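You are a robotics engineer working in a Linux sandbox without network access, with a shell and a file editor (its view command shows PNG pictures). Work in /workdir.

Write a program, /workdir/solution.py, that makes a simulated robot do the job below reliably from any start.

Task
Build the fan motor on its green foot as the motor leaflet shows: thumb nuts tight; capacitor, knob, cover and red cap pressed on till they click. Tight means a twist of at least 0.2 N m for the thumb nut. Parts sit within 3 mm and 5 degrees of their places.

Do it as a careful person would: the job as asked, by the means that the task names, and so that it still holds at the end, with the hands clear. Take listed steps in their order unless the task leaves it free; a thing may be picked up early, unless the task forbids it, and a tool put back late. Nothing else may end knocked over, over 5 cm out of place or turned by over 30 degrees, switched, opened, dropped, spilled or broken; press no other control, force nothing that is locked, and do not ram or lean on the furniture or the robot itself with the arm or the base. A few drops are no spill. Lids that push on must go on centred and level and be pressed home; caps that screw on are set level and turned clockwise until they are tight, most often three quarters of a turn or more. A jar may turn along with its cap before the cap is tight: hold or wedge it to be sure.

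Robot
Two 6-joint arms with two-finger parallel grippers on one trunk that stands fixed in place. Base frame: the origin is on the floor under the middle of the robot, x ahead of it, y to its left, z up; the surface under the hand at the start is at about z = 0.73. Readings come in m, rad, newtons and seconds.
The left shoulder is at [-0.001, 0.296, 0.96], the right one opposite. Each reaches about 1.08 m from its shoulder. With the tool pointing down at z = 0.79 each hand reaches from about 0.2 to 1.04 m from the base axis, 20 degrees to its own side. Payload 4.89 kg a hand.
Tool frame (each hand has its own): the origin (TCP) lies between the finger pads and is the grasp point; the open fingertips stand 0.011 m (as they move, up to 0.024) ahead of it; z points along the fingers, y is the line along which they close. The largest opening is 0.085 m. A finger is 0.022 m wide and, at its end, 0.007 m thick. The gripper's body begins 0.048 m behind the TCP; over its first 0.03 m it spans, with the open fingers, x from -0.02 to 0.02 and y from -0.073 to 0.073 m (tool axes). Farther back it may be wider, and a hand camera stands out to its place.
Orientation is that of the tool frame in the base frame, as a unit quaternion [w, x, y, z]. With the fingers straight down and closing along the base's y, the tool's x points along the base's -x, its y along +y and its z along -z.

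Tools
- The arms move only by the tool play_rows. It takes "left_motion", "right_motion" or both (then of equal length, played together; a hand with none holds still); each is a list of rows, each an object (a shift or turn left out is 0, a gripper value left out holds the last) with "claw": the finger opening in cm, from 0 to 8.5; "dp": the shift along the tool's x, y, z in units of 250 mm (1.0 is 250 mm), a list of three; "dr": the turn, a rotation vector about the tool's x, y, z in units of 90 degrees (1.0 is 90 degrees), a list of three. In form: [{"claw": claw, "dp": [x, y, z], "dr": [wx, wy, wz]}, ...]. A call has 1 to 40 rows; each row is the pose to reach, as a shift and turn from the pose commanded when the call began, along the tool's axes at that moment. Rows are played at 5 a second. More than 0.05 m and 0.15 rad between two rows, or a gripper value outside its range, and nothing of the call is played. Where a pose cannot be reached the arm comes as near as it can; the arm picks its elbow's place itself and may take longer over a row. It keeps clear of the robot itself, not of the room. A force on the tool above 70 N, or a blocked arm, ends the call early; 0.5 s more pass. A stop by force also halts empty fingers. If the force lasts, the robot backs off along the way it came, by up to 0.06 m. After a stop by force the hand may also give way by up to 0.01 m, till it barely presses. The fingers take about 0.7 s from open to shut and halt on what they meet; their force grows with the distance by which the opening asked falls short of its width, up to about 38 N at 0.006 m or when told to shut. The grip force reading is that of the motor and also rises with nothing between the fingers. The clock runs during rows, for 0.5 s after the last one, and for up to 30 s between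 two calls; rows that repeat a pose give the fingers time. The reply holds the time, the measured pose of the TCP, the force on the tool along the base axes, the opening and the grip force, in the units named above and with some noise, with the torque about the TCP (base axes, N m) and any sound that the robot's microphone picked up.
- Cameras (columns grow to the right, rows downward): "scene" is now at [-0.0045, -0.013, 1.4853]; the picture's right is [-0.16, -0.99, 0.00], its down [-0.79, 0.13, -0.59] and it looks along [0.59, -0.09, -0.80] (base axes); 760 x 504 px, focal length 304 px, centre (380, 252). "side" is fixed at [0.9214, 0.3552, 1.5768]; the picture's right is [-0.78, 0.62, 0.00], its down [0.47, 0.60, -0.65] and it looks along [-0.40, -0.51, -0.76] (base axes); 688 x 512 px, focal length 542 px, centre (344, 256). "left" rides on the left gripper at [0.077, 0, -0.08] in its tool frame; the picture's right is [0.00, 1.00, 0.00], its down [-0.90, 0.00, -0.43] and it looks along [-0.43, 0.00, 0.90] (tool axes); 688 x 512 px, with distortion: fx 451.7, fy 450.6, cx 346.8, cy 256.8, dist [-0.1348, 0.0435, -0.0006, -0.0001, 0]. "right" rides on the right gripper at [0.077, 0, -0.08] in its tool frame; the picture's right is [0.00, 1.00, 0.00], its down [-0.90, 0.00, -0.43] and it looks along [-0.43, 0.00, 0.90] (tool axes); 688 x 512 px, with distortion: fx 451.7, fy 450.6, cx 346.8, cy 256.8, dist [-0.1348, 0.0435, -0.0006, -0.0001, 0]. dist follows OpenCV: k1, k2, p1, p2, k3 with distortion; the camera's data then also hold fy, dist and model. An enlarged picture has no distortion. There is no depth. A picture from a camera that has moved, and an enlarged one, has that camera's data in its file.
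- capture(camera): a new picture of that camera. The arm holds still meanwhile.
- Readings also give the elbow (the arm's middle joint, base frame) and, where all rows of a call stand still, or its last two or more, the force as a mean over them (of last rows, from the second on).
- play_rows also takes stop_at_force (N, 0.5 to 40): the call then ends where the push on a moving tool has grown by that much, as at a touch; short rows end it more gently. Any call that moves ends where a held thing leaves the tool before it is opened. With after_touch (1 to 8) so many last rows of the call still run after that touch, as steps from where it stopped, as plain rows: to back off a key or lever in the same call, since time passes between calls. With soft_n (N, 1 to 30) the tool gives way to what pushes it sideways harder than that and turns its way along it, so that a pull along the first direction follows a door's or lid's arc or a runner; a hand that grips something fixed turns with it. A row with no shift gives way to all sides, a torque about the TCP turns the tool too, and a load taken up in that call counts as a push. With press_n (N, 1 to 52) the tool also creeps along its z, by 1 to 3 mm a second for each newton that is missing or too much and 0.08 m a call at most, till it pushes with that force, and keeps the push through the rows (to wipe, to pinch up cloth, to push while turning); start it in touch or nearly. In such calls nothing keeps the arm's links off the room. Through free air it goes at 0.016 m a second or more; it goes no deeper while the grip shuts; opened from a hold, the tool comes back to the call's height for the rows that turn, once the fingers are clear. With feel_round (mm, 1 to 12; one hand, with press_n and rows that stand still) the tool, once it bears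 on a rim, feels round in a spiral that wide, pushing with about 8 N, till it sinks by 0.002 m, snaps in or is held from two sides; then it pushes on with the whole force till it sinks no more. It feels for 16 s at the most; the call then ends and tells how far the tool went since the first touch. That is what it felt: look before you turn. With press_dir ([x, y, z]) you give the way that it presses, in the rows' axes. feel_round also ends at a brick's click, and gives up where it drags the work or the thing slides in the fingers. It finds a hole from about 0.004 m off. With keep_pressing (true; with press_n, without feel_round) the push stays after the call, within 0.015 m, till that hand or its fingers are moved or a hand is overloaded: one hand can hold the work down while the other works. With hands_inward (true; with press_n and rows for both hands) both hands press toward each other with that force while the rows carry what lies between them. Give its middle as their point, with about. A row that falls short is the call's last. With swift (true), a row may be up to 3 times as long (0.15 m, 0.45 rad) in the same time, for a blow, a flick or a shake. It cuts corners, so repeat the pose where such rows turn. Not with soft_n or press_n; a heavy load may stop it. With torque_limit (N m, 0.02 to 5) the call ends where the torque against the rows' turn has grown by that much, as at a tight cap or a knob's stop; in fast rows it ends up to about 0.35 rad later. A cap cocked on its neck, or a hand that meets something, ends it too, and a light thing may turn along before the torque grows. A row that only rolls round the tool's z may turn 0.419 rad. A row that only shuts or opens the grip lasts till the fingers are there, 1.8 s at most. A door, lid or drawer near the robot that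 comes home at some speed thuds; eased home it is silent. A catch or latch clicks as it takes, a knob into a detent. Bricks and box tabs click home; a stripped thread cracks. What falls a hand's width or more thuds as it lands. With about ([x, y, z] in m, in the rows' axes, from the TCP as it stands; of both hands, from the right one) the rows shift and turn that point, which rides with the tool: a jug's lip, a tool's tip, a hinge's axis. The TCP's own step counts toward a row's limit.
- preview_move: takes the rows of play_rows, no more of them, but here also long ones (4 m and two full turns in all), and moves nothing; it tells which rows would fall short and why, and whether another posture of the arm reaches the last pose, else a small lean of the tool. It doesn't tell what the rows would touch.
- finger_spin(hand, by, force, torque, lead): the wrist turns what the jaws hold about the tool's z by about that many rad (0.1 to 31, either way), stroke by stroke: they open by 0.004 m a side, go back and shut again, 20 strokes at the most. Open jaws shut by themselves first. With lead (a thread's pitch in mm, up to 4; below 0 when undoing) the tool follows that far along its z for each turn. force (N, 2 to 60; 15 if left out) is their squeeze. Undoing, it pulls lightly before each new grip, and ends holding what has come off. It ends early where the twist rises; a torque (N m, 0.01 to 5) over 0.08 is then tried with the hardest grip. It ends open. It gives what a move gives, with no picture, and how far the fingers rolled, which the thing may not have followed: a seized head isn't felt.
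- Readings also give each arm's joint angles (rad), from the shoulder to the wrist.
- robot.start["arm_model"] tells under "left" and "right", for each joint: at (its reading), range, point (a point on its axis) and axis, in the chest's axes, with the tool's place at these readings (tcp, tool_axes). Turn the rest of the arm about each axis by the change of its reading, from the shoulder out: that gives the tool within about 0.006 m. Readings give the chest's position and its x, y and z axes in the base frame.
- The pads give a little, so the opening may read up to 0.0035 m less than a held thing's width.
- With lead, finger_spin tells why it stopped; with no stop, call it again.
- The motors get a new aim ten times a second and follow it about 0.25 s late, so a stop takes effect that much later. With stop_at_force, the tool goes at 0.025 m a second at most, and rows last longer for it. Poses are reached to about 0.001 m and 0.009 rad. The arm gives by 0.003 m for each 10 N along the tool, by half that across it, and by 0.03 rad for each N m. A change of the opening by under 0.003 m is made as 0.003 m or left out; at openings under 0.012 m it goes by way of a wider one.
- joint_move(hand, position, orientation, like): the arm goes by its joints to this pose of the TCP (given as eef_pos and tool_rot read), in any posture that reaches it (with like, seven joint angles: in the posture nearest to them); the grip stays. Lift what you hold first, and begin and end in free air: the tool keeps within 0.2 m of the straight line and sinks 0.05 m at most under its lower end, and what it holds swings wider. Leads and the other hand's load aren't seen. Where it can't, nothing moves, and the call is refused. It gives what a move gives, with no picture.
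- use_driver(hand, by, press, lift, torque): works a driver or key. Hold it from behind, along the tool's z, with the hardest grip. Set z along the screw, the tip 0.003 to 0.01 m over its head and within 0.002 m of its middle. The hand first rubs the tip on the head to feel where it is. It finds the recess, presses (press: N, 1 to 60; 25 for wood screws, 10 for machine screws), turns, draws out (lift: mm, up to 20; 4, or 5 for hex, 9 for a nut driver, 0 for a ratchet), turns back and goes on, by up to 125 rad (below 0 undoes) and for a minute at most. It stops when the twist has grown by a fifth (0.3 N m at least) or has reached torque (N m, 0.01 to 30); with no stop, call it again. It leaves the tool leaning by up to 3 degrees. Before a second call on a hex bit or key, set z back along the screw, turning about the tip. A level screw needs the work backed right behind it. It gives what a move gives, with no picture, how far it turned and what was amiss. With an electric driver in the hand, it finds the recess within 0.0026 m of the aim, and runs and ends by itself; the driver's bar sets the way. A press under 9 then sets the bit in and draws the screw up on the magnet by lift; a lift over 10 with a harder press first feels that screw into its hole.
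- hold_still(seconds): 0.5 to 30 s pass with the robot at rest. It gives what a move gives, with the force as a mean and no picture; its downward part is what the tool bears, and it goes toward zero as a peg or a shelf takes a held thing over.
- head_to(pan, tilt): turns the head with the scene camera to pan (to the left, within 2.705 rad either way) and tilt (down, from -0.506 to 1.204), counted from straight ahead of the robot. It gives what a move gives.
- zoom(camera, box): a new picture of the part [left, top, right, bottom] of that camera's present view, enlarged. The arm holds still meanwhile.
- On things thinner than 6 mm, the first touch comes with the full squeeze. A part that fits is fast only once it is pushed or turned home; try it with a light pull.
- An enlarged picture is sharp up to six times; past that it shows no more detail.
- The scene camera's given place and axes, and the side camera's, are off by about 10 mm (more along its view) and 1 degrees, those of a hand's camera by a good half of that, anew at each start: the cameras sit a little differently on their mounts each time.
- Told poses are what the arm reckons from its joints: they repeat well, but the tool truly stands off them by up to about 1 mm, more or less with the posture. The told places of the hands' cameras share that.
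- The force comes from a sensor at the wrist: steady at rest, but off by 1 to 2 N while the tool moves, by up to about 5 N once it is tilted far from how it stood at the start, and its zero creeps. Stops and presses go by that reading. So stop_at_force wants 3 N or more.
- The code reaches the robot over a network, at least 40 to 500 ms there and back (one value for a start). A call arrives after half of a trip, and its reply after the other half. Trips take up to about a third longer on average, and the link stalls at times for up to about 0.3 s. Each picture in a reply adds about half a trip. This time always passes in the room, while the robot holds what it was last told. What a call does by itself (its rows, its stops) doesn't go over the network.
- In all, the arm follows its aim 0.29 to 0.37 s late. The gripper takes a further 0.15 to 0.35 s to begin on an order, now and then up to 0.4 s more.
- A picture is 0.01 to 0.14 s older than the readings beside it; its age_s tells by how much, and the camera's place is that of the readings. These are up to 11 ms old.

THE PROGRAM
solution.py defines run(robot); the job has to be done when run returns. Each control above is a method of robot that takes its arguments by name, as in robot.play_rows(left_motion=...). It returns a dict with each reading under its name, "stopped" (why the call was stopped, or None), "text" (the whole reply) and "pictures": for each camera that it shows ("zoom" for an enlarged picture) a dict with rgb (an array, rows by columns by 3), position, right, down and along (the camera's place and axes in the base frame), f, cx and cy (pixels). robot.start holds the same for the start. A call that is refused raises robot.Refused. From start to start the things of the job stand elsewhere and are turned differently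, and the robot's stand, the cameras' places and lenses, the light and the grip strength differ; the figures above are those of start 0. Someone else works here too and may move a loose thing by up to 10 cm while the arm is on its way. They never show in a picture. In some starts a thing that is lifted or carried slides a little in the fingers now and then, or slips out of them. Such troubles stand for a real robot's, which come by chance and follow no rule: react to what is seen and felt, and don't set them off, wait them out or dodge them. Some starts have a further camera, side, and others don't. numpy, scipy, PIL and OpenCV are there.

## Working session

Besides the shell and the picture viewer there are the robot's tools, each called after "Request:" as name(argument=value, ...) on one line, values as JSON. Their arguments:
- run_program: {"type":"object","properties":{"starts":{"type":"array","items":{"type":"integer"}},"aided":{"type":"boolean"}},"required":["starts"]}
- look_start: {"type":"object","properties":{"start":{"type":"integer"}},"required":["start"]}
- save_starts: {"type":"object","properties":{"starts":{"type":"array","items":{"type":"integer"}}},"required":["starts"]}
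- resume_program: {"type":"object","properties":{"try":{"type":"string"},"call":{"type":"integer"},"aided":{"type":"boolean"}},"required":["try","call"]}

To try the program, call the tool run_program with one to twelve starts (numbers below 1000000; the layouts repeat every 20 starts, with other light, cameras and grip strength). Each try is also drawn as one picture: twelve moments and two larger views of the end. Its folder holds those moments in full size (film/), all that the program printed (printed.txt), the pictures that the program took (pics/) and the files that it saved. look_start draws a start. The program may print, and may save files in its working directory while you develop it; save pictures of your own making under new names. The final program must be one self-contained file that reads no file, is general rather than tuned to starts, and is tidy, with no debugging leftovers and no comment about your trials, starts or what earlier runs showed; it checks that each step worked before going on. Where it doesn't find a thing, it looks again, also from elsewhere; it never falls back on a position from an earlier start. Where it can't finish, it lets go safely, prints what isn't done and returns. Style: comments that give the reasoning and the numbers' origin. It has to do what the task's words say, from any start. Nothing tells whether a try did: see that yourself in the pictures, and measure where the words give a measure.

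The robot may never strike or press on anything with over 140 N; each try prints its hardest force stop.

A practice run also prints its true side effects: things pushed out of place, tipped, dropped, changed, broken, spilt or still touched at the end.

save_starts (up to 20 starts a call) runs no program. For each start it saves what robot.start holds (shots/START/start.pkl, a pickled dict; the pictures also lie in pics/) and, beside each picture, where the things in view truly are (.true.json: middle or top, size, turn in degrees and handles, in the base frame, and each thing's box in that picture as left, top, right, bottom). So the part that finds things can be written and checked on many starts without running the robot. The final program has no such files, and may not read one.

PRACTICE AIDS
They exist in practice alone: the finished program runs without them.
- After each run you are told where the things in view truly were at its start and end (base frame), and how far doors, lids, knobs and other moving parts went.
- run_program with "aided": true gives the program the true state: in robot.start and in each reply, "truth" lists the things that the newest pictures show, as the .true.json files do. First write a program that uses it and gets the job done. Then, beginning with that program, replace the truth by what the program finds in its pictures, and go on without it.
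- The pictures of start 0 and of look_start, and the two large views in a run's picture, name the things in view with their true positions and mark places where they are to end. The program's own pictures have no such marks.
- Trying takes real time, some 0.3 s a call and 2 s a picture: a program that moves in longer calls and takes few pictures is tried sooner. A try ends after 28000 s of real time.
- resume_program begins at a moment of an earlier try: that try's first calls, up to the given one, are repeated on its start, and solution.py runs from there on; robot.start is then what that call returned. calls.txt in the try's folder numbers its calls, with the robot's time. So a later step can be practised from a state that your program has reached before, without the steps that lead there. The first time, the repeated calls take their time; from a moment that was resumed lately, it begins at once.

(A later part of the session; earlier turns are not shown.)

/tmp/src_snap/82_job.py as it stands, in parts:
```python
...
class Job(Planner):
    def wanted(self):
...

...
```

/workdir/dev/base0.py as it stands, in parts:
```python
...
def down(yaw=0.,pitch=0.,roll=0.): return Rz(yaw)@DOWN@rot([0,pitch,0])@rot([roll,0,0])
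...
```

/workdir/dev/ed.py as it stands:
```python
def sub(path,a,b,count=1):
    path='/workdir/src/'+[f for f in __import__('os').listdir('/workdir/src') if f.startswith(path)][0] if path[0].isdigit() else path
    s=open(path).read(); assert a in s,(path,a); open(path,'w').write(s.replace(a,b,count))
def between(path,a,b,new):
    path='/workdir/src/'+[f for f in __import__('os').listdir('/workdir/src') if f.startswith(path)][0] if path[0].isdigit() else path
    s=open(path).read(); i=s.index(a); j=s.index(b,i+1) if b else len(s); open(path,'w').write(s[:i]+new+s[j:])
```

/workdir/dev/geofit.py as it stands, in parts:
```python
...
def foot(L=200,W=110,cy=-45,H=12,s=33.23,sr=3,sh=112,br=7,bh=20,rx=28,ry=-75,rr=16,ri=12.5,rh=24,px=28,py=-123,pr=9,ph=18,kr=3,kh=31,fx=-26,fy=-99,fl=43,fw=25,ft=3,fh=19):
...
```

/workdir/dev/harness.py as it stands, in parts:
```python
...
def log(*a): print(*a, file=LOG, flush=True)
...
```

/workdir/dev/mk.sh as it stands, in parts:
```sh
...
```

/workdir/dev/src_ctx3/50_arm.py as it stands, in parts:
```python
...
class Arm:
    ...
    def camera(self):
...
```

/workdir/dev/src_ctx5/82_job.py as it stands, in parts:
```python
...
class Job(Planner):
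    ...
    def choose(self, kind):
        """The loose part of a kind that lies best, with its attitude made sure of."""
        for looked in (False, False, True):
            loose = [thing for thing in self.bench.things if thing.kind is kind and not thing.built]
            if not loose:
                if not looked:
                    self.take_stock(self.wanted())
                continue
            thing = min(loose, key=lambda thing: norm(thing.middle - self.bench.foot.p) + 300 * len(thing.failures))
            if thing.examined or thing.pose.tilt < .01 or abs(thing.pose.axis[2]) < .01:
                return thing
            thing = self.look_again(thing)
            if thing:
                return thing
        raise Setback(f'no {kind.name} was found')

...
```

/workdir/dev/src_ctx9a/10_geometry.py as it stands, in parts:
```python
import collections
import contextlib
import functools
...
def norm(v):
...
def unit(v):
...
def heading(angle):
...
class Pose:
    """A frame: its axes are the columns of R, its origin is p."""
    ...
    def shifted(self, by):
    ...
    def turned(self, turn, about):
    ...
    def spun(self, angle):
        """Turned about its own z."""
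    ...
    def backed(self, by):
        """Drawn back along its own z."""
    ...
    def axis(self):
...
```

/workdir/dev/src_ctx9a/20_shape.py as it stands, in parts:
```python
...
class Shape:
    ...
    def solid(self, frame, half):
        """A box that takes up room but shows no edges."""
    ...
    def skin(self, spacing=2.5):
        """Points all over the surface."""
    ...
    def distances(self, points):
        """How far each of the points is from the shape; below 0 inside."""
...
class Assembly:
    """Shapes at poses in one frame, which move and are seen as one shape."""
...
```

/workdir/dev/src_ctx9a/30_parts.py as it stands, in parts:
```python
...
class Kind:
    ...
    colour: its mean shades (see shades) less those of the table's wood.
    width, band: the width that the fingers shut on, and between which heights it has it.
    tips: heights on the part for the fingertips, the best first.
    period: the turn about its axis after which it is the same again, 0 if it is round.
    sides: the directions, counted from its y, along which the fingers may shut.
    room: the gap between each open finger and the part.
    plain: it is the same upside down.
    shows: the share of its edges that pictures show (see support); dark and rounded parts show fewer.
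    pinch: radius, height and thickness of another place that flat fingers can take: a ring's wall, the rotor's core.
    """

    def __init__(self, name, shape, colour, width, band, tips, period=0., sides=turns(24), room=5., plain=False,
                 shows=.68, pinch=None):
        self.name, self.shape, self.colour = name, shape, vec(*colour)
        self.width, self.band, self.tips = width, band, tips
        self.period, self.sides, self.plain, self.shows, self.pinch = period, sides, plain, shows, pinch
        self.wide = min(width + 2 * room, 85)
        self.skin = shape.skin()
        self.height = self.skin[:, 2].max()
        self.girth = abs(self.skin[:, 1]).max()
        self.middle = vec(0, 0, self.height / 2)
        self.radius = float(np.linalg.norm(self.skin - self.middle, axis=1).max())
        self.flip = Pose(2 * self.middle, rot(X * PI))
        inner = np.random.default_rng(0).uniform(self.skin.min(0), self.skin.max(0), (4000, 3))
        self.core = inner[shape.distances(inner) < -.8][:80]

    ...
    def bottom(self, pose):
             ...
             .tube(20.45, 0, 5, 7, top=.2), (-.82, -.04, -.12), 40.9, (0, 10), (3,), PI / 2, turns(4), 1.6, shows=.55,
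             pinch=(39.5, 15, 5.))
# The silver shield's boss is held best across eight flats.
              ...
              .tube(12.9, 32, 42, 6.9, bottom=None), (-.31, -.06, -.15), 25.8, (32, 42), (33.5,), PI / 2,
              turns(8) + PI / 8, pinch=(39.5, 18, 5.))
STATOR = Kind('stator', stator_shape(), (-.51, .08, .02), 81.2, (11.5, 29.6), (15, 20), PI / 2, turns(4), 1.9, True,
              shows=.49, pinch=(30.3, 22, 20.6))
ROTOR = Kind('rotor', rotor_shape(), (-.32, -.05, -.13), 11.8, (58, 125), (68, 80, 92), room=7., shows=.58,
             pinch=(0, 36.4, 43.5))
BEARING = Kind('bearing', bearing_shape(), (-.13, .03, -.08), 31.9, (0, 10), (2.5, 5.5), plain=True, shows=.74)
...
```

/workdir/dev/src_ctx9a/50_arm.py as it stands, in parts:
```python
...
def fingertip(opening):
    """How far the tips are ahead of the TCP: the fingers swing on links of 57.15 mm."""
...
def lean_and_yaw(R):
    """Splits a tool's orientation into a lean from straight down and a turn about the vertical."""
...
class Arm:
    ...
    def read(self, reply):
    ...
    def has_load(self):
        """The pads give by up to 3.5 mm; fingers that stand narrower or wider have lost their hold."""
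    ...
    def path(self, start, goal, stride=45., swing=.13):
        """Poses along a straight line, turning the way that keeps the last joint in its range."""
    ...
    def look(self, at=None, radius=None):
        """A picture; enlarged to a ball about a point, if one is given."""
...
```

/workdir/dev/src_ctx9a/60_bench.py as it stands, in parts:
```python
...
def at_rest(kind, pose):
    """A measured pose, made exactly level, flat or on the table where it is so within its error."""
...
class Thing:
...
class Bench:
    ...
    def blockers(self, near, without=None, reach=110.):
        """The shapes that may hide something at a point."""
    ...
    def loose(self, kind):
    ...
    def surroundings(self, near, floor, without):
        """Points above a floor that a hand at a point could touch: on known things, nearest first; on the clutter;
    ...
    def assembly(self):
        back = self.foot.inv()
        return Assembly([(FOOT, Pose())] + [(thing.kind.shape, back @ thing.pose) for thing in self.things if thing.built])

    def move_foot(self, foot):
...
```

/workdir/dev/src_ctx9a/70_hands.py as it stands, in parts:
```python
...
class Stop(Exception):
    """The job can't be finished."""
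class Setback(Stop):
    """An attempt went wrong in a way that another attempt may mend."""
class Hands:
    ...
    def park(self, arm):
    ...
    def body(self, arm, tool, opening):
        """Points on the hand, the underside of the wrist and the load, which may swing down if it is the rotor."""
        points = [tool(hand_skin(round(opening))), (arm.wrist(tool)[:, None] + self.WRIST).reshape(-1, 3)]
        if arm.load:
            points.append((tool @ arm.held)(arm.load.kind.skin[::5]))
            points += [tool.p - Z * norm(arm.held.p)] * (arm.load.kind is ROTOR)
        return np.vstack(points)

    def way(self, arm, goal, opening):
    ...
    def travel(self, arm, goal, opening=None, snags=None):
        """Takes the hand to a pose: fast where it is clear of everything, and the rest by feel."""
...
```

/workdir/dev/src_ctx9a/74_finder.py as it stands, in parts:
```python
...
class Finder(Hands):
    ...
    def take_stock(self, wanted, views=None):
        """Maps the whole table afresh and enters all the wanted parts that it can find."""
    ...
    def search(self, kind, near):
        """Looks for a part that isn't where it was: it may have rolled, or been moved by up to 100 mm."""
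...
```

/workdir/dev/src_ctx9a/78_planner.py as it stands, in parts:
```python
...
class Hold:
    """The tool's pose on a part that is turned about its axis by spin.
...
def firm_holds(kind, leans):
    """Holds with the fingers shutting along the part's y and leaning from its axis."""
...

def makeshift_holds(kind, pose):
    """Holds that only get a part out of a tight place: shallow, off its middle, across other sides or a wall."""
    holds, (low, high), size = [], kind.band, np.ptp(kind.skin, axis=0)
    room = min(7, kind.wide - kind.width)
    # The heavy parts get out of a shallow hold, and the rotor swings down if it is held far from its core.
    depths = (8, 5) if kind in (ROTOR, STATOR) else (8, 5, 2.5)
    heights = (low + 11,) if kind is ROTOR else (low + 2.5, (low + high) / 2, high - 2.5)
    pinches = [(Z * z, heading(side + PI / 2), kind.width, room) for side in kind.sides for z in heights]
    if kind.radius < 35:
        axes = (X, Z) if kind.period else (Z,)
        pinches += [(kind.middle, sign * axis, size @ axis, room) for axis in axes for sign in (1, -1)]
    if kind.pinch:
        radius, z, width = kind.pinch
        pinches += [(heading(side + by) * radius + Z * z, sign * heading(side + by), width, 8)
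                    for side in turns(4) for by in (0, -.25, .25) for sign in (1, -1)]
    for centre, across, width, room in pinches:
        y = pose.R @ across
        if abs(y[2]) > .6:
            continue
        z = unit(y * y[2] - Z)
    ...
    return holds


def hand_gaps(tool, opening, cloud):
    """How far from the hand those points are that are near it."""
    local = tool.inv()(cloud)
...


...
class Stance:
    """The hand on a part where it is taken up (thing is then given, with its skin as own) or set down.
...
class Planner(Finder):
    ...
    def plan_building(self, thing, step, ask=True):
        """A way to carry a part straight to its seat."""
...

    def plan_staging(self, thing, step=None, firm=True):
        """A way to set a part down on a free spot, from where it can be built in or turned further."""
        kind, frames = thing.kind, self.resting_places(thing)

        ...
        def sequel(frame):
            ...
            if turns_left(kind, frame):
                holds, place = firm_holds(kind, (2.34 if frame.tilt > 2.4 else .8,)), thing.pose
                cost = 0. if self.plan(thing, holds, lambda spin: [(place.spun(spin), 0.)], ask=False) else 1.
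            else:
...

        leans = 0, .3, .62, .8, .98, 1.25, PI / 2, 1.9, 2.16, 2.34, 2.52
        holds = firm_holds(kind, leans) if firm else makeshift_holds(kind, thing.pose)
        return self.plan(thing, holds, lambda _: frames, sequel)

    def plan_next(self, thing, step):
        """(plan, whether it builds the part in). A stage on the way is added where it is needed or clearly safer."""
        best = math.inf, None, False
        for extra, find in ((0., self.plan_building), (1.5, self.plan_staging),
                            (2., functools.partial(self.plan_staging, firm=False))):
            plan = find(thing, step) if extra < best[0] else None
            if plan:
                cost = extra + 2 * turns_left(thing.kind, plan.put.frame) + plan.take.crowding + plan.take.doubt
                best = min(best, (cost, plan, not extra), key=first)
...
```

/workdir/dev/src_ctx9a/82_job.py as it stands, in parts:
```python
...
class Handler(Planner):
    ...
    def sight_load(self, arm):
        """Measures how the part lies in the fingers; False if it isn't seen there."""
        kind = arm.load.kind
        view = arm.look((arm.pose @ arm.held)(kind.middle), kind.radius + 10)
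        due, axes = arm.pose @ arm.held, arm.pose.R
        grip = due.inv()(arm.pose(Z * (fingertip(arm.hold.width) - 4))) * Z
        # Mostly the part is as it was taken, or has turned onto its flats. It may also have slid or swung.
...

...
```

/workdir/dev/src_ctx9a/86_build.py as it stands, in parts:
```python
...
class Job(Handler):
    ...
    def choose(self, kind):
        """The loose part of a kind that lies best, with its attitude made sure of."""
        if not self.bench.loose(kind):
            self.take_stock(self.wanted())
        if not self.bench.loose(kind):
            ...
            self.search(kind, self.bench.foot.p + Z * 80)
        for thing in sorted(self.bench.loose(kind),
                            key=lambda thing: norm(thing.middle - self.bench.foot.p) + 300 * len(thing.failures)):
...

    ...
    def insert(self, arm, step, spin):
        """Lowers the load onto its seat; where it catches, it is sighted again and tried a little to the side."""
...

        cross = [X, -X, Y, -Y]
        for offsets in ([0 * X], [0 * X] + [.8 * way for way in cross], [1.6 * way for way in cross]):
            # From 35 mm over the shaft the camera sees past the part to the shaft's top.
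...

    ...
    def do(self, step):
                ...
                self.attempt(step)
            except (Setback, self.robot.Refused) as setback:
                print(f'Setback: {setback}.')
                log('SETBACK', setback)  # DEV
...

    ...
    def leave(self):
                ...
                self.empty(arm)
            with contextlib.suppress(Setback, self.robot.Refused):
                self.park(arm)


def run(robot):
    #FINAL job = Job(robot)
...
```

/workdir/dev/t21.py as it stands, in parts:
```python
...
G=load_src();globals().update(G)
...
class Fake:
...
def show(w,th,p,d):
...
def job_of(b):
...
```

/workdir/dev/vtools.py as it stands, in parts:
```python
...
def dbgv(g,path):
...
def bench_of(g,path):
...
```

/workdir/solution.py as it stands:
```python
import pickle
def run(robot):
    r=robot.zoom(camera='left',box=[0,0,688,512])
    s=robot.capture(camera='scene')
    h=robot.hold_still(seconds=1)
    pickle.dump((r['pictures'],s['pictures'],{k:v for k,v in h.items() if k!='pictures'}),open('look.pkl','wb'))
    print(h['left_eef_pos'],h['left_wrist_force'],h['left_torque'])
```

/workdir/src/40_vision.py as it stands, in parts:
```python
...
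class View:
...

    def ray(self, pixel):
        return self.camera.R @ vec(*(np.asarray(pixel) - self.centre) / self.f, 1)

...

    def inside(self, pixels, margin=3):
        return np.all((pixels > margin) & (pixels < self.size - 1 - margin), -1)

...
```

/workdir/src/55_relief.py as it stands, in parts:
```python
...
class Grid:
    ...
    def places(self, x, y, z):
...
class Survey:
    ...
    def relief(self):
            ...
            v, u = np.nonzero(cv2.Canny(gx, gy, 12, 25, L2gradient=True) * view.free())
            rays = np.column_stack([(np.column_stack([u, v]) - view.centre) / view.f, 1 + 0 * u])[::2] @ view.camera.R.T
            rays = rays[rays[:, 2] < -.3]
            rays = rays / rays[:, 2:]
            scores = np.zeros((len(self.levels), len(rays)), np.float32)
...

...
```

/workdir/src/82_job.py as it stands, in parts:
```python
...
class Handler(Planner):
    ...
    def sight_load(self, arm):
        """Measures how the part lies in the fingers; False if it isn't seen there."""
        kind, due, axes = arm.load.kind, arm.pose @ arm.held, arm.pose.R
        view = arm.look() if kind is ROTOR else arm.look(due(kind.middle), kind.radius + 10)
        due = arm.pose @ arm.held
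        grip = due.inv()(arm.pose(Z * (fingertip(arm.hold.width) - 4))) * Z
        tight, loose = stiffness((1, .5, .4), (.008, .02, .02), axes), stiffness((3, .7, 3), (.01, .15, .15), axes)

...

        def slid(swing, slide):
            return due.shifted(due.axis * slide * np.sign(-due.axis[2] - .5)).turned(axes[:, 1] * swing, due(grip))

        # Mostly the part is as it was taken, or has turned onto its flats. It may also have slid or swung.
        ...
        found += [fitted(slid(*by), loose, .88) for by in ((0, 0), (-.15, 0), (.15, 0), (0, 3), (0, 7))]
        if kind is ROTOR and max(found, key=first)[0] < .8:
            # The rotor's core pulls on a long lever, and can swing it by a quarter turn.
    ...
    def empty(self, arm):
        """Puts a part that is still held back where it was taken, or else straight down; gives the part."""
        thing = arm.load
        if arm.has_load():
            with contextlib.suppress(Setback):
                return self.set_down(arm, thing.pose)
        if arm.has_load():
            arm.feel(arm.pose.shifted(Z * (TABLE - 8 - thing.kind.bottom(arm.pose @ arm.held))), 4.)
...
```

```bash
cd /workdir; python - <<'E'
import sys;sys.path.insert(0,'dev')
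from ed import *
sub('82','''            return due.shifted(due.axis * slide * np.sign(-due.axis[2] - .5)).turned(axes[:, 1] * swing, due(grip))
''','''            return due.shifted(-Z * slide).turned(axes[:, 1] * swing, due(grip))
''')
sub('82','''        kind, due, axes = arm.load.kind, arm.pose @ arm.held, arm.pose.R
        view = arm.look() if kind is ROTOR else arm.look(due(kind.middle), kind.radius + 10)
        due = arm.pose @ arm.held
''','''        kind = arm.load.kind
        view = arm.look() if kind is ROTOR else arm.look((arm.pose @ arm.held)(kind.middle), kind.radius + 10)
        due, axes = arm.pose @ arm.held, arm.pose.R
''')
sub('82','''        if arm.has_load():
            with contextlib.suppress(Setback):
''','''        if arm.has_load():
            self.sight_load(arm)
            with contextlib.suppress(Setback):
''')
sub('86','''        cross = [X, -X, Y, -Y]
''','''        if step.kind is ROTOR:
            # It may have swung in the fingers on the way, so it is first sighted over the studs.
            self.travel(arm, tool(self.bench.foot @ step.seat, STUD_TOP))
            self.sight_load(arm)
        cross = [X, -X, Y, -Y]
''')
between('78','def makeshift_holds','def hand_gaps','''def leaning(y, leans):
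    """Orientations of a tool that shuts along y, if that is level enough, and leans about it from pointing down."""
    z = unit(y * y[2] - Z)
    return [rot(y * lean) @ np.column_stack([np.cross(y, z), y, z]) for lean in leans if abs(y[2]) < .6]


def other_ways(kind):
    """Directions besides its sides along which the fingers can shut on a small part."""
    return [sign * axis for axis in ((X, Z) if kind.period else (Z,)) for sign in (1, -1) if kind.radius < 35]


def makeshift_holds(kind, pose):
    """Holds that only get a part out of a tight place: shallow, off its middle, across other sides or a wall."""
    holds, (low, high), room = [], kind.band, min(7, kind.wide - kind.width)
    # The heavy parts get out of a shallow hold, and the rotor swings down if it is held far from its core.
    depths = (8, 5) if kind in (ROTOR, STATOR) else (8, 5, 2.5)
    heights = (low + 11,) if kind is ROTOR else (low + 2.5, (low + high) / 2, high - 2.5)
    pinches = [(Z * z, heading(side + PI / 2), kind.width, room) for side in kind.sides for z in heights]
    pinches += [(kind.middle, across, np.ptp(kind.skin @ across), room) for across in other_ways(kind)]
    if kind.pinch:
        radius, z, width = kind.pinch
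        pinches += [(heading(side + by) * radius + Z * z, sign * heading(side + by), width, 8)
                    for side in turns(4) for by in (0, -.25, .25) for sign in (1, -1)]
    for centre, across, width, room in pinches:
        rotations = leaning(pose.R @ across, (0, .35, -.35, .7, -.7))
        for R, depth, aside in itertools.product(rotations, depths, (0, 5, -5, 9, -9)):
            tool = Pose(pose(centre) + R @ vec(aside, 0, depth - fingertip(width)), R)
            cost = 4 / depth + (aside / 9) ** 2 + .03 * norm(centre - kind.middle)
            # The hand comes by feel, so it may graze a neighbour.
            holds.append(Hold(pose.inv() @ tool, 0., width, width + room, cost, -.7, max(depth / 2, 2)))
    return holds


def rim_holds(kind, pose):
    """The last resort for a small part that is wedged in: fingers that barely pass it take 3.5 mm of its rim."""
    holds = []
    for across in [heading(side + PI / 2) for side in kind.sides if kind.radius < 35] + other_ways(kind):
        out = (kind.skin - kind.middle) @ across
        width, faces = np.ptp(out), [pose(kind.skin[sign * out > out.max() - .8]) for sign in (1, -1)]
        for R, aside in itertools.product(leaning(pose.R @ across, np.linspace(-.85, .85, 11)), range(-9, 10, 3)):
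            frame = Pose(pose(kind.middle) + R[:, 0] * aside, R)
            rim = max(face[abs(face[:, 0]) < 9, 2].min(initial=99) for face in map(frame.inv(), faces))
            tool = frame.backed(fingertip(width) - rim - 3.5)
            holds += [Hold(pose.inv() @ tool, 0., width, width + 3.6, (aside / 9) ** 2, -1., 1.5)] * (rim < 99)
    return holds


''')
sub('78','''    def plan_staging(self, thing, step=None, firm=True):
        """A way to set a part down on a free spot, from where it can be built in or turned further."""
''','''    def plan_staging(self, thing, step=None, holds=None):
        """A way to set a part down on a free spot, from where it can be built in or turned further.

        holds gives the holds for a kind at a pose, if they are not to be firm ones.
        """
''')
sub('78','''                holds, place = firm_holds(kind, (2.34 if frame.tilt > 2.4 else .8,)), thing.pose
                cost = 0. if self.plan(thing, holds, lambda''','''                turning, place = firm_holds(kind, (2.34 if frame.tilt > 2.4 else .8,)), thing.pose
                cost = 0. if self.plan(thing, turning, lambda''')
sub('78','''        holds = firm_holds(kind, leans) if firm else makeshift_holds(kind, thing.pose)
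        return self.plan(thing, holds, lambda _: frames, sequel)
''','''        return self.plan(thing, holds(kind, thing.pose) if holds else firm_holds(kind, leans), lambda _: frames, sequel)
''')
sub('78','''        for extra, find in ((0., self.plan_building), (1.5, self.plan_staging),
                            (2., functools.partial(self.plan_staging, firm=False))):
            plan = find(thing, step) if extra < best[0] else None
            if plan:
''','''        for extra, holds in ((0., None), (1.5, None), (2., makeshift_holds), (5., rim_holds)):
            if extra >= best[0]:
                break
            plan = self.plan_staging(thing, step, holds) if extra else self.plan_building(thing, step)
            if plan:
''')
E
cat > dev/t47.py <<'E'
import sys;sys.path.insert(0,'dev')
from t21 import *
b=bench_of(G,'runs/028_start48/state_5.pkl');job=job_of(b)
th=b.add(BEARING,Pose((396.05,32.15,745.9)));th.examined=True
T=time.time();p,once=job.plan_next(th,STEPS[5]);show(str(once),th,p,time.time()-T)
t=p.take;print(t.tool.p-th.middle,np.degrees(lean_and_yaw(t.tool.R)[1]),hand_gaps(t.tool,t.hold.wide,t.known).min(),p.put.frame.tilt)
E
python dev/t47.py
```

```text
Traceback (most recent call last):
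  File "/workdir/dev/t47.py", line 5, in <module>
    T=time.time();p,once=job.plan_next(th,STEPS[5]);show(str(once),th,p,time.time()-T)
                         ~~~~~~~~~~~~~^^^^^^^^^^^^^
  File "/workdir/src/78_planner.py", line 323, in plan_next
    plan = self.plan_staging(thing, step, holds) if extra else self.plan_building(thing, step)
           ~~~~~~~~~~~~~~~~~^^^^^^^^^^^^^^^^^^^^
  File "/workdir/src/78_planner.py", line 315, in plan_staging
    return self.plan(thing, holds(kind, thing.pose) if holds else firm_holds(kind, leans), lambda _: frames, sequel)
                            ~~~~~^^^^^^^^^^^^^^^^^^
  File "/workdir/src/78_planner.py", line 91, in rim_holds
    holds += [Hold(pose.inv() @ tool, 0., width, width + 3.6, (aside / 9) ** 2, -1., 1.5)] * (rim < 99)
             ~~~~~~~~~~~~~~~~~~~~~~~~~~~~~~~~~~~~~~~~~~~~~~~~~~~~~~~~~~~~~~~~~~~~~~~~~~~~~~^~~~~~~~~~~~
TypeError: can't multiply sequence by non-int of type 'numpy.bool'
```

```bash
cd /workdir; python - <<'E'
import sys;sys.path.insert(0,'dev')
from ed import *
sub('78','''            tool = frame.backed(fingertip(width) - rim - 3.5)
            holds += [Hold(pose.inv() @ tool, 0., width, width + 3.6, (aside / 9) ** 2, -1., 1.5)] * (rim < 99)
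''','''            if rim < 99:
                tool = frame.backed(fingertip(width) - rim - 3.5)
                holds.append(Hold(pose.inv() @ tool, 0., width, width + 3.6, (aside / 9) ** 2, -1., 1.5))
''')
E
python dev/t47.py
```

```text
   False bearing [396.1  32.1 750.9] 0 right lean -10 w 32 cost 0.1 low 18.6 tilts 19 19 crowd 1.35 0.00 19.6s
[ -5.8 -10.   23.7] 59.999999999999986 -0.2520500229910212 0.0
```

```bash
cd /workdir; cat > dev/t48.py <<'E'
# share of places on the foot's plate from which a fallen part can be taken
import sys;sys.path.insert(0,'dev')
from t21 import *
rng=np.random.default_rng(1)
for i in map(int,sys.argv[1:]):
    k=STEPS[i].kind;b=bench_of(G,f'runs/028_start44/state_{i}.pkl');job=job_of(b);th=b.loose(k)[0];out=[];T=time.time()
    while len(out)<12:
        R=rot(Z*rng.uniform(0,6.3))@(rot(Y*PI/2) if k is CAPACITOR else np.eye(3))
        at=vec(rng.uniform(-52,52),rng.uniform(-115,52),0);P=b.foot@Pose(at-R@k.middle,R);P=P.shifted(Z*(TABLE+16.6-k.bottom(P)));sk=P(k.skin)
        if min(s.distances(w.inv()(sk)).min() for s,w in b.blockers(P.p,th))<0 or norm(at)<45: continue
        th.pose=at_rest(k,P);here=b.surroundings(th.middle,TABLE,th);own=th.pose(k.skin);res='-'
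        for name,holds in(('f',firm_holds(k,(0,.3,.62,.8,.98,1.25,PI/2))),('r',rim_holds(k,th.pose)),('m',makeshift_holds(k,th.pose))):
            if any(s.tilt<1.1 and s.crowding<math.inf for s in (Stance(th.pose.spun(h.spin),h,here,th,own) for h in holds)): res=name;break
        out.append(res if res!='-' else str(at[:2].round()))
    print(k.name,*out,f'{time.time()-T:.0f}s',flush=True)
E
(timeout 280 python dev/t48.py 4 5 8 11 > /tmp/a.txt 2>&1 &); timeout 280 python dev/t48.py 12 13 14 15 17; sleep 5; cat /tmp/a.txt
```

```text
capacitor r r r f r r r r f r r r 33s
terminal block r r f r r r r r r r f f 6s
cover r r r r r r r r r r r r 124s
collar f f r r [ -2. -57.] [ -8. -47.] r r r r r [-10. -57.] 49s
red cap f [-19. -50.] [-14. -53.] r r r f f [   2. -104.] f r r 22s
sleeve f f [ 14. -51.] f r f f f f [ 15. -51.] f f 12s
bearing r f f r f r r f f f f f 15s
thumb nut f f f f f r f f f f f f 7s
knob f f f f f r r f f f f r 13s
```

```bash
cd /workdir; dev/lg 28.50 "SETBACK the sleeve" 45 | grep -v "^dump\|^    " | cut -c1-170; dev/lg 28.41 "PLAN stage capacitor" 30 | grep -v "^dump" | cut -c1-150
```

```text
SETBACK the sleeve is not in the fingers
examine sleeve 4 [610.29  89.67 882.08] [(-7, 0.13, '[622.93  76.06 869.56]', 66), (-8, 0.17, '[598.52  79.24 867.22]', 72), (-11, 0.16, '[598.67  78.13 865.  ]', 57)]
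examine sleeve 4 [679.3  200.3  755.08] [(-9, 0.36, '[679.   199.55 755.9 ]', 4), (-9, 0.36, '[679.   199.55 755.9 ]', 4), (-21, 0.31, '[681.02 198.39 755.7 ]', 22)]
examine sleeve 4 [651.11 196.79 750.75] [(-6, 0.36, '[646.53 187.75 743.41]', 98), (-14, 0.33, '[649.3  199.89 743.48]', 98), (-14, 0.33, '[651.02 207.59 743.49]', 98)]
examine sleeve 4 [647.63 183.22 765.52] [(-2, 0.35, '[652.53 180.15 761.66]', 72), (-9, 0.33, '[654.39 177.08 753.  ]', 77), (-12, 0.33, '[647.09 186.38 753.36]', 77)]
examine sleeve 4 [638.96 191.04 750.98] [(-1, 0.37, '[646.85 186.96 752.03]', 75), (-3, 0.33, '[652.22 179.6  761.05]', 73), (-5, 0.35, '[650.71 203.76 752.06]', 75)]
stock: missing [] 
PLAN build sleeve left lean -0 width 19.6 cost 0.15 tip 5.5 crowd 0.52 0.26 doubt 0.0
hover: merit 1.12 colour 1.00 flip [75] moved [0.16 0.52 0.03] [799.21 126.84 730.03] lean [-0. -0.] yaw -0.0
at grasp: err [ 0.   -0.37  0.34]
in hand: merit 1.13 [1.13 1.   1.   0.99 0.99 0.36] shift [-0.2   0.1  -0.03] turn [0.02 0.   0.  ]
foot: support 0.58 shift [-0.26 -0.08  0.19] now [610.46  89.91 729.95] lean [-0. -0.] yaw -0.1
mate: support 0.72 top moved [-0.06  0.28  0.01] off [-0.06  0.28 73.01]
down [0. 0.]: height -0.19 off [0.55 0.21] force [ 0.1 -0.2  0.2]
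after: merit 0.93 rel. seat [-0.12  0.47  0.04] tilt 0.0
== state 5 after call 350 t=543.2 real 1124 cpu 196 281 153
examine bearing 4 [ 631.39 -315.62  742.13] [(733, 1.19, '[ 631.1  -313.97  741.23]', 24), (733, 1.19, '[ 631.1  -313.97  741.23]', 24), (730, 1.19, '[ 631.1  -313.97  74
PLAN stage bearing right lean -0 width 31.9 cost 0.15 tip 5.5 crowd 0.11 0.00 doubt 0.0
hover: merit 1.11 colour 1.00 flip [189] moved [0.03 0.1  0.01] [ 631.15 -311.84  736.45] lean [23.93 -0.  ] yaw 90.0
PLAN stage capacitor left lean 72 width 25.1 cost 1.25 tip 26.5 crowd 0.47 0.00 doubt 0.0
    take [ 244.76 -299.4   757.98] lean [-16.86   7.31] yaw -113.4 
    put [293.05  25.99 760.98] lean [  9.19 -15.92] yaw 30.0
hover: merit 1.11 colour 1.00 flip [167, 75] moved [0.1  0.67 0.15] [ 231.28 -330.04  742.7 ] lean [-82.76  35.32] yaw -113.1
at grasp: err [ 0.27 -0.08  0.33]
SETBACK the capacitor is not in the fingers
examine capacitor 4 [ 274.19 -131.66  757.38] [(-21, 0.02, '[ 253.15 -134.39  787.02]', 99), (-25, 0.01, '[ 253.84 -115.23  757.81]', 27), (-26, 0.01,
examine capacitor 4 [ 185.96 -162.84  742.51] [(415, 0.96, '[ 186.09 -162.73  742.31]', 90), (415, 0.96, '[ 186.09 -162.73  742.31]', 90), (415, 0.96,
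PLAN stage capacitor left lean 90 width 52.2 cost 0.81 tip 26.1 crowd 0.50 0.00 doubt 0.0
    take [ 185.79 -162.69  756.31] lean [ 2.5 19.9] yaw 172.8 
    put [300.26  30.15 759.31] lean [ 10.03 -17.37] yaw 30.0
hover: merit 0.88 colour 0.99 flip [110] moved [0.1  1.42 0.14] [ 182.94 -187.2   742.69] lean [-89.33  11.  ] yaw -97.0
at grasp: err [-0.18  0.62  0.43]
in hand: merit 1.05 [1.05 0.92 0.92 0.92 0.92 0.31] shift [-0.47 -0.06 -0.47] turn [ 0.04 -0.    0.01]
examine capacitor 4 [300.02  29.66 743.69] [(260, 0.74, '[299.18  30.63 741.92]', 89), (259, 0.73, '[299.18  30.63 741.92]', 89), (259, 0.73, '[299.18
PLAN build capacitor left lean -36 width 25.1 cost 0.62 tip 27.5 crowd 0.08 0.00 doubt 0.0
    take [309.72  12.31 754.54] lean [47.22 27.16] yaw -60.1 
    put [429.01   7.92 794.58] lean [ 25.22 -25.02] yaw 45.2
hover: merit 1.13 colour 1.00 flip [169] moved [ 0.35 -0.95  0.11] [286.52  52.31 742.66] lean [78.16 44.61] yaw 119.7
at grasp: err [-0.38 -0.22  0.02]
in hand: merit 0.96 [0.96 0.8  0.8  0.8  0.8  0.67] shift [ 0.15 -0.02 -0.28] turn [-0.01 -0.24  0.04]
foot: support 0.55 shift [ 1.57 -1.06 -0.52] now [410.73  89.46 730.82] lean [-0. -0.] yaw 0.1
down [0. 0.]: height 6.37 off [-0.58  0.75] force [ 0.8  0.5 -4.8]
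pressed 12: height 2.51 clicks 1 [ 0.2 -0.2 -8.3]
pressed 20: height 0.37 clicks 2 [-3.7  5.5 15.2]
after: merit 1.14 rel. seat [ 0.68 -0.18  0.03] tilt 0.6
```

```bash
cd /workdir; python - <<'E'
import sys;sys.path.insert(0,'dev')
from ed import *
between('86','        if not self.bench.loose(kind):\n            self.take_stock','        for thing in sorted(self.bench.loose','''        for attempt in itertools.count():
            if self.bench.loose(kind):
                break
            if attempt == 6:
                raise Stop(f'no {kind.name} was found')
            # The map of the whole table doesn't reach as high as the motor. Each search goes to other places.
            if attempt % 2:
                self.search(kind, self.bench.foot.p + Z * 80)
            else:
                self.take_stock(self.wanted())
''')
sub('86',"        raise Setback(f'no {kind.name} was found')","        raise Setback(f'the {kind.name} was not where it had been seen')")
E
cat > dev/t49.py <<'E'
# does the wide search find false poses of the held rotor?
import sys,types;sys.path.insert(0,'dev')
from t21 import *
G['log']=lambda *a:None;G['dbg']=lambda *a:None
src=open('src/82_job.py').read().replace("max(found, key=first)[0] < .8","True");exec(src,G)
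job=G['Handler'](Fake())
for f in sorted(glob.glob('runs/02[2-8]*/dbgv/*held_rotor*')):
    v,items,_=dbgv(G,f);P=items[0][1]
    arm=types.SimpleNamespace(load=Thing(ROTOR,P),pose=v.tool,held=v.tool.inv()@P,hold=types.SimpleNamespace(width=v.opening),look=lambda *a:v)
    job.sight_load(arm);F=job.found;near=max(F[:6],key=first)
    far=max([x for x in F if norm(x[1](Z*20)-near[1](Z*20))>3],key=first)
    lean=math.degrees(math.atan2(arm.held.axis[0],-arm.held.axis[2]))
    if near[0]<.85 or far[0]>.6*near[0]: print(f[5:25],f'lean {lean:.0f} near {near[0]:.2f} far {far[0]:.2f}',(far[1](Z*20)-near[1](Z*20))@P.R)
E
python dev/t49.py
```

```text
022_start10/dbgv/015 lean -0 near 1.19 far 0.76 [11.1 -3.1  3.1]
022_start11/dbgv/028 lean -56 near 0.70 far 0.57 [ 3.6 -1.7 -0.1]
022_start15/dbgv/015 lean -0 near 1.17 far 0.73 [12.6  6.8 -3.4]
022_start16/dbgv/015 lean 0 near 1.26 far 0.80 [8.5 4.8 2.7]
022_start17/dbgv/015 lean -0 near 1.20 far 0.78 [10.6 -2.7  2.7]
022_start19/dbgv/021 lean -0 near 1.17 far 0.73 [11.3  4.7 -0.5]
022_start7/dbgv/033_ lean 4 near 0.51 far 1.14 [  3.    1.1 -21.3]
022_start7/dbgv/036_ lean 8 near 1.34 far 0.94 [ 3.2  1.6 -0.2]
023_start22/dbgv/023 lean -0 near 1.16 far 0.73 [ 9.9  9.4 -0.1]
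023_start30/dbgv/019 lean 1 near 1.23 far 0.83 [ 0.8 -0.4 -3.1]
023_start37/dbgv/015 lean 0 near 1.22 far 0.79 [10.2 -3.   2.9]
024_start21/dbgv/027 lean 18 near 1.32 far 0.97 [ 2.5 -2.6  1.5]
024_start24/dbgv/015 lean 0 near 1.16 far 0.72 [11.   3.   1.3]
024_start28/dbgv/022 lean -55 near 0.77 far 0.68 [3.1 0.8 0.5]
024_start51/dbgv/033 lean -105 near 0.12 far 0.42 [ 91.4 -57.3  99.8]
024_start51/dbgv/039 lean 97 near 0.65 far 0.65 [-34.9   5.6   5.7]
024_start52/dbgv/021 lean -56 near 0.78 far 0.54 [ 4.2 -1.9  0.4]
024_start57/dbgv/015 lean -0 near 1.23 far 0.81 [ 9.8 -2.6  2.2]
028_start41/dbgv/019 lean 17 near 1.38 far 0.96 [ 2.4 -2.9  1.8]
028_start42/dbgv/023 lean 0 near 1.27 far 0.78 [9.2 8.6 0.3]
028_start47/dbgv/029 lean 1 near 1.21 far 0.74 [9.2 5.1 2.2]
028_start48/dbgv/026 lean -56 near 0.73 far 0.62 [2.8 2.  0.3]
028_start48/dbgv/029 lean -56 near 0.81 far 0.52 [5.2 3.5 0.7]
028_start50/dbgv/015 lean -0 near 1.27 far 0.82 [ 8.9 -2.   2.9]
028_start53/dbgv/019 lean -56 near 0.72 far 0.62 [ 3.7 -0.1 -0.3]
028_start71/dbgv/030 lean -49 near 0.80 far 0.45 [-4.1  2.  -1. ]
028_start77/dbgv/027 lean -0 near 1.24 far 0.78 [ 9.8 -2.9  3.3]
```

```bash
cd /workdir; dev/mk.sh final; awk 'length>120{print FILENAME": "FNR": "length": "substr($0,1,200)}' solution.py; wc -l solution.py; python - <<'E'
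import ast,re,collections
src=open('/workdir/solution.py').read();t=ast.parse(src)
names=collections.Counter(re.findall(r'[A-Za-z_]\w*',re.sub(r'#.*','',src)))
defs=[n.name for n in ast.walk(t) if isinstance(n,(ast.FunctionDef,ast.ClassDef))]+[x.id for n in t.body if isinstance(n,ast.Assign) for y in n.targets for x in ast.walk(y) if isinstance(x,ast.Name)]
attrs=[n.attr for n in ast.walk(t) if isinstance(n,ast.Attribute) and isinstance(n.ctx,ast.Store)]
loads={n.attr for n in ast.walk(t) if isinstance(n,ast.Attribute) and isinstance(n.ctx,ast.Load)}
print('unused',[d for d in defs if names[d]<2],{a for a in attrs if a not in loads})
for f in ast.walk(t):
    if isinstance(f,ast.FunctionDef):
        st={n.id for n in ast.walk(f) if isinstance(n,ast.Name) and isinstance(n.ctx,ast.Store)}|{a.arg for a in f.args.args};ld={n.id for n in ast.walk(f) if isinstance(n,ast.Name) and isinstance(n.ctx,ast.Load)}
        if st-ld-{'_','self'}: print(f.name,st-ld-{'_','self'})
E
sed -n 1,94p src/20_shape.py
```

```text
solution.py: 360: 121:         shape.solid(Pose((0, a * 14.35, 10.6)), (24.7, 1.35, 10.2)).solid(Pose((a * 23.35, 0, 10.6)), (1.35, 15.7, 10.2))
solution.py: 965: 122:         return lens @ view.camera.R.T @ np.column_stack([X * self.cell, Y * self.cell, vec(*self.low, z) - view.camera.p])
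solution.py: 1461: 123:         return Assembly([(FOOT, Pose())] + [(thing.kind.shape, back @ thing.pose) for thing in self.things if thing.built])
2490 solution.py
unused ['run', '__matmul__', '__call__', 'locate'] set()


# ---------------------------------------------------------------------------------------------
# Shapes: what edges a thing shows to a camera, and what it hides
# ---------------------------------------------------------------------------------------------

class Shape:
    """A thing made of upright tubes and boxes, with points along its edges.

    An edge point is [centre of the edge's rounding, tangent, the normals of the two faces that
    meet there, radius of the rounding, length of edge that it stands for]. A wall point is
    [point on a tube's axis, radius, length]; where its outline lies depends on the view.
    """

    def __init__(self, spacing=1.5):
        self.spacing = spacing
        self.edges, self.walls = np.zeros((0, 14)), np.zeros((0, 5))
        self.tubes, self.boxes = np.zeros((0, 6)), []

    def _edge(self, centre, tangent, face1, face2, rounding, length):
        columns = np.broadcast_arrays(centre, tangent, face1, face2)
        tail = np.tile([rounding, length], (len(centre), 1))
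        self.edges = np.vstack([self.edges, np.hstack(columns + (tail,))])

    def circle(self, r, z, at=(0, 0), out=0, up=1, rounding=0., trust=1.):
        """A rim whose faces look outward/inward and up/down; with one of them 0, a painted line."""
        n = max(12, round(2 * PI * r / self.spacing))
        a = (np.arange(n) + .5) * 2 * PI / n
        radial = np.stack([np.cos(a), np.sin(a), 0 * a], 1)
        centre = vec(*at, z - up * rounding) + radial * (r - out * rounding)
        self._edge(centre, np.cross(Z, radial), radial * out if out else Z * up,
                   Z * up if up else radial * out, rounding, trust * 2 * PI * r / n)
        return self

    def line(self, a, b, face1, face2, rounding=0., trust=1.):
        n = max(2, round(norm(b - a) / self.spacing))
        centre = a + np.outer((np.arange(n) + .5) / n, b - a)
        self._edge(centre, unit(b - a), face1, face2, rounding, trust * norm(b - a) / n)
        return self

    def tube(self, r, z0, z1, bore=0., at=(0, 0), top=.4, bottom=.4, mouth=.4, trust=1.):
        """top, bottom and mouth are the roundings of its rims; None where it has no rim there."""
        # As a solid, a well rounded tube is three steps that lie within the rounding.
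        high, low = (size if size and size > 1 else 0 for size in (top, bottom))
        for inset, cut in ((0, 1), (.3, .3), (1, 0)) if high or low else ((0, 0),):
            inset *= max(high, low)
            hole = bore + inset if bore and (mouth or 0) > 1 else bore
            self.tubes = np.vstack([self.tubes, [*at, hole, r - inset, z0 + cut * low, z1 - cut * high]])
        for z, up, rounding in ((z1, 1, top), (z0, -1, bottom)):
            if rounding is not None:
                self.circle(r, z, at, 1, up, rounding, trust)
                if bore and mouth is not None:
                    self.circle(bore, z, at, -1, up, mouth, trust)
        z0, z1 = z0 + (bottom or 0), z1 - (top or 0)
        if z1 - z0 > 1:
            n = max(1, round((z1 - z0) / self.spacing))
            rows = [[*at, z0 + (i + .5) * (z1 - z0) / n, r, trust * (z1 - z0) / n] for i in range(n)]
            self.walls = np.vstack([self.walls, rows])
        return self

    def box(self, length, width, z0, z1, at=(0, 0), yaw=0., rounding=.4, trust=1., along=(0, 1, 2)):
        """along names the axes of the box whose edges count."""
        half, centre = vec(length, width, z1 - z0) / 2, vec(*at, (z0 + z1) / 2)
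        self.solid(upright(centre, yaw), half - .3 * rounding)
        axes, inner = rot(Z * yaw).T, half - rounding
        for i in along:
            j, k = (i + 1) % 3, (i + 2) % 3
            for sj, sk in itertools.product((-1, 1), repeat=2):
                middle = centre + sj * inner[j] * axes[j] + sk * inner[k] * axes[k]
                self.line(middle - inner[i] * axes[i], middle + inner[i] * axes[i],
                          sj * axes[j], sk * axes[k], rounding, trust)
        return self

    def solid(self, frame, half):
        """A box that takes up room but shows no edges."""
        self.boxes.append((frame, np.array(half, float)))
        return self

    def skin(self, spacing=2.5):
        """Points all over the surface."""
        def spread(a, b):
            return np.linspace(a, b, math.ceil((b - a) / spacing) + 1)

        points = []
        for x, y, bore, r, z0, z1 in self.tubes:
            rings = [(radius, z) for radius in spread(bore, r) for z in (z0, z1)]
            rings += [(radius, z) for radius in {bore or r, r} for z in spread(z0, z1)[1:-1]]
            for radius, z in rings:
                a = spread(0, 2 * PI * radius) / max(radius, 1e-9)
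                points.append(np.column_stack([x + radius * np.cos(a), y + radius * np.sin(a), z + 0 * a]))
        for frame, half in self.boxes:
            grid = np.stack(np.meshgrid(*(spread(-h, h) for h in half)), -1).reshape(-1, 3)
            points.append(frame(grid[np.any(abs(grid) > half - 1e-6, 1)]))
        return np.vstack(points)
```

```bash
cd /workdir; python - <<'E'
import sys;sys.path.insert(0,'dev')
from ed import *
sub('30','''        shape.solid(Pose((0, a * 14.35, 10.6)), (24.7, 1.35, 10.2)).solid(Pose((a * 23.35, 0, 10.6)), (1.35, 15.7, 10.2))
''','''        shape.solid(Pose((0, a * 14.35, 10.6)), (24.7, 1.35, 10.2))
        shape.solid(Pose((a * 23.35, 0, 10.6)), (1.35, 15.7, 10.2))
''')
sub('55','''        return lens @ view.camera.R.T @ np.column_stack([X * self.cell, Y * self.cell, vec(*self.low, z) - view.camera.p])
''','''        level = np.column_stack([X * self.cell, Y * self.cell, vec(*self.low, z) - view.camera.p])
        return lens @ view.camera.R.T @ level
''')
sub('60','''        back = self.foot.inv()
        return Assembly([(FOOT, Pose())] + [(thing.kind.shape, back @ thing.pose) for thing in self.things if thing.built])
''','''        built = [(thing.kind.shape, self.foot.inv() @ thing.pose) for thing in self.things if thing.built]
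        return Assembly([(FOOT, Pose()), *built])
''')
between('40','    def ray(self','    def inside','')
sub('55','''            rays = np.column_stack([(np.column_stack([u, v]) - view.centre) / view.f, 1 + 0 * u])[::2] @ view.camera.R.T
            rays = rays[rays[:, 2] < -.3]
''','''            rays = np.column_stack([(np.column_stack([u, v]) - view.centre) / view.f, 1 + 0 * u]) @ view.camera.R.T
            # OpenCV looks up some 32000 points at most.
            rays = rays[rays[:, 2] < -.3][::2 + len(rays) // 60000]
''')
sub('30','''    pinch: radius, height and thickness of another place that flat fingers can take: a ring's wall, the rotor's core.''','''    pinches: radius, height and thickness of other places that flat fingers can take: a ring's wall, the rotor's core.''')
sub('30','shows=.68, pinch=None','shows=.68, pinches=()')
sub('30','self.shows, self.pinch = period, sides, plain, shows, pinch','self.shows, self.pinches = period, sides, plain, shows, pinches')
sub('30','pinch=(39.5, 15, 5.)','pinches=[(39.5, 15, 5.)]')
sub('30','pinch=(39.5, 18, 5.)','pinches=[(39.5, 18, 5.), (39, 4, 6.)]')
sub('30','pinch=(30.3, 22, 20.6)','pinches=[(30.3, 22, 20.6)]')
sub('30','pinch=(0, 36.4, 43.5)','pinches=[(0, 36.4, 43.5)]')
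sub('78','''    if kind.pinch:
        radius, z, width = kind.pinch
''','''    for radius, z, width in kind.pinches:
''')
sub('86','''            except (Setback, self.robot.Refused) as setback:
''','''            except (Setback, self.robot.Refused, ValueError) as setback:
                # A measurement that has nothing to go by ends in a ValueError.
                if isinstance(setback, ValueError): log(traceback.format_exc())  # DEV
''')
sub('86','''            if arm.load:
                self.empty(arm)
            with contextlib.suppress(Setback, self.robot.Refused):
                self.park(arm)
''','''            with contextlib.suppress(Setback, self.robot.Refused):
                if arm.load:
                    self.empty(arm)
                self.park(arm)
''')
sub('10','import collections\n','''"""Builds the fan motor on its green foot, in the order of the leaflet.

The hand cameras first find the foot, which also tells the errors of their mounts, and map the table.
Parts are found and measured by fitting models of their edges to the pictures. Each part is then taken
with the hold that has most room, by way of a free spot if it lies badly. It is measured again in the
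fingers, lowered onto its seat by feel, pressed till it clicks or screwed till it is tight, and checked
in a picture. A part that slips out or has been moved is looked for, and taken up again.
"""

import collections
''')
E
grep -n "\.ray(\|\.locate(" src/*.py dev/harness.py; timeout 400 python dev/t42.py 1/2 silver
```

```text
silver end shield over ['w6 40>50 =>90', 'w26 48>46 =>0', 'build'] 89s
```

```bash
cd /workdir && ls && cat opt.json && cat dev/mk.sh && wc -l src/*
```

```text
__pycache__
dev
pics
runs
shots
solution.py
src
start0cat: opt.json: No such file or directory
```

```bash
cd /workdir && cat dev/mk.sh; find . -name opt.json -not -path './runs/*' | xargs -I{} sh -c 'echo {}; cat {}'; wc -l src/*; df -h . | tail -1
```

```text
#!/bin/bash
# usage: mk.sh [final]   -> solution.py ; lines ending in "# DEV" and the harness are left out of the final build
cd /workdir; python - "$@" <<'P'
import sys,glob
final='final' in sys.argv
parts=[open(f).read().strip('\n') for f in sorted(glob.glob('src/*.py'))]
if final: parts=['\n'.join(l.replace('#FINAL ','') for l in p.split('\n') if not l.endswith('# DEV')) for p in parts]
else: parts.append(open('dev/harness.py').read().replace("json.load(open('/workdir/dev/opt.json'))",open('dev/opt.json').read().strip()))
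open('solution.py','w').write('\n\n\n'.join(parts)+'\n')
P
python -m py_compile solution.py
./dev/opt.json
{"setbacks":7}
   128 src/10_geometry.py
   170 src/20_shape.py
   213 src/30_parts.py
   203 src/40_vision.py
   231 src/50_arm.py
   353 src/55_relief.py
   205 src/60_bench.py
   102 src/70_hands.py
   151 src/74_finder.py
   327 src/78_planner.py
   141 src/82_job.py
   294 src/86_build.py
  2518 total
/dev/vda        252G   14G   68G  17% /
```

```bash
cd /workdir && timeout 500 python dev/t29.py 28.44 2>&1 | tail -25 | cut -c1-160; dev/mk.sh final && awk 'length>120' solution.py | wc -l; python -m pyflakes solution.py 2>&1 | head; dev/mk.sh; python -m pyflakes solution.py 2>&1 | head -5
```

```text
28.44
   build bearing [513.3  36.5 735. ] 0 right lean -0 w 32 cost 0.1 low 5.5 tilts 0 0 crowd 0.00 1.55 1.3s
   total 9 s
0
python3.13: No module named pyflakes
python3.13: No module named pyflakes
```

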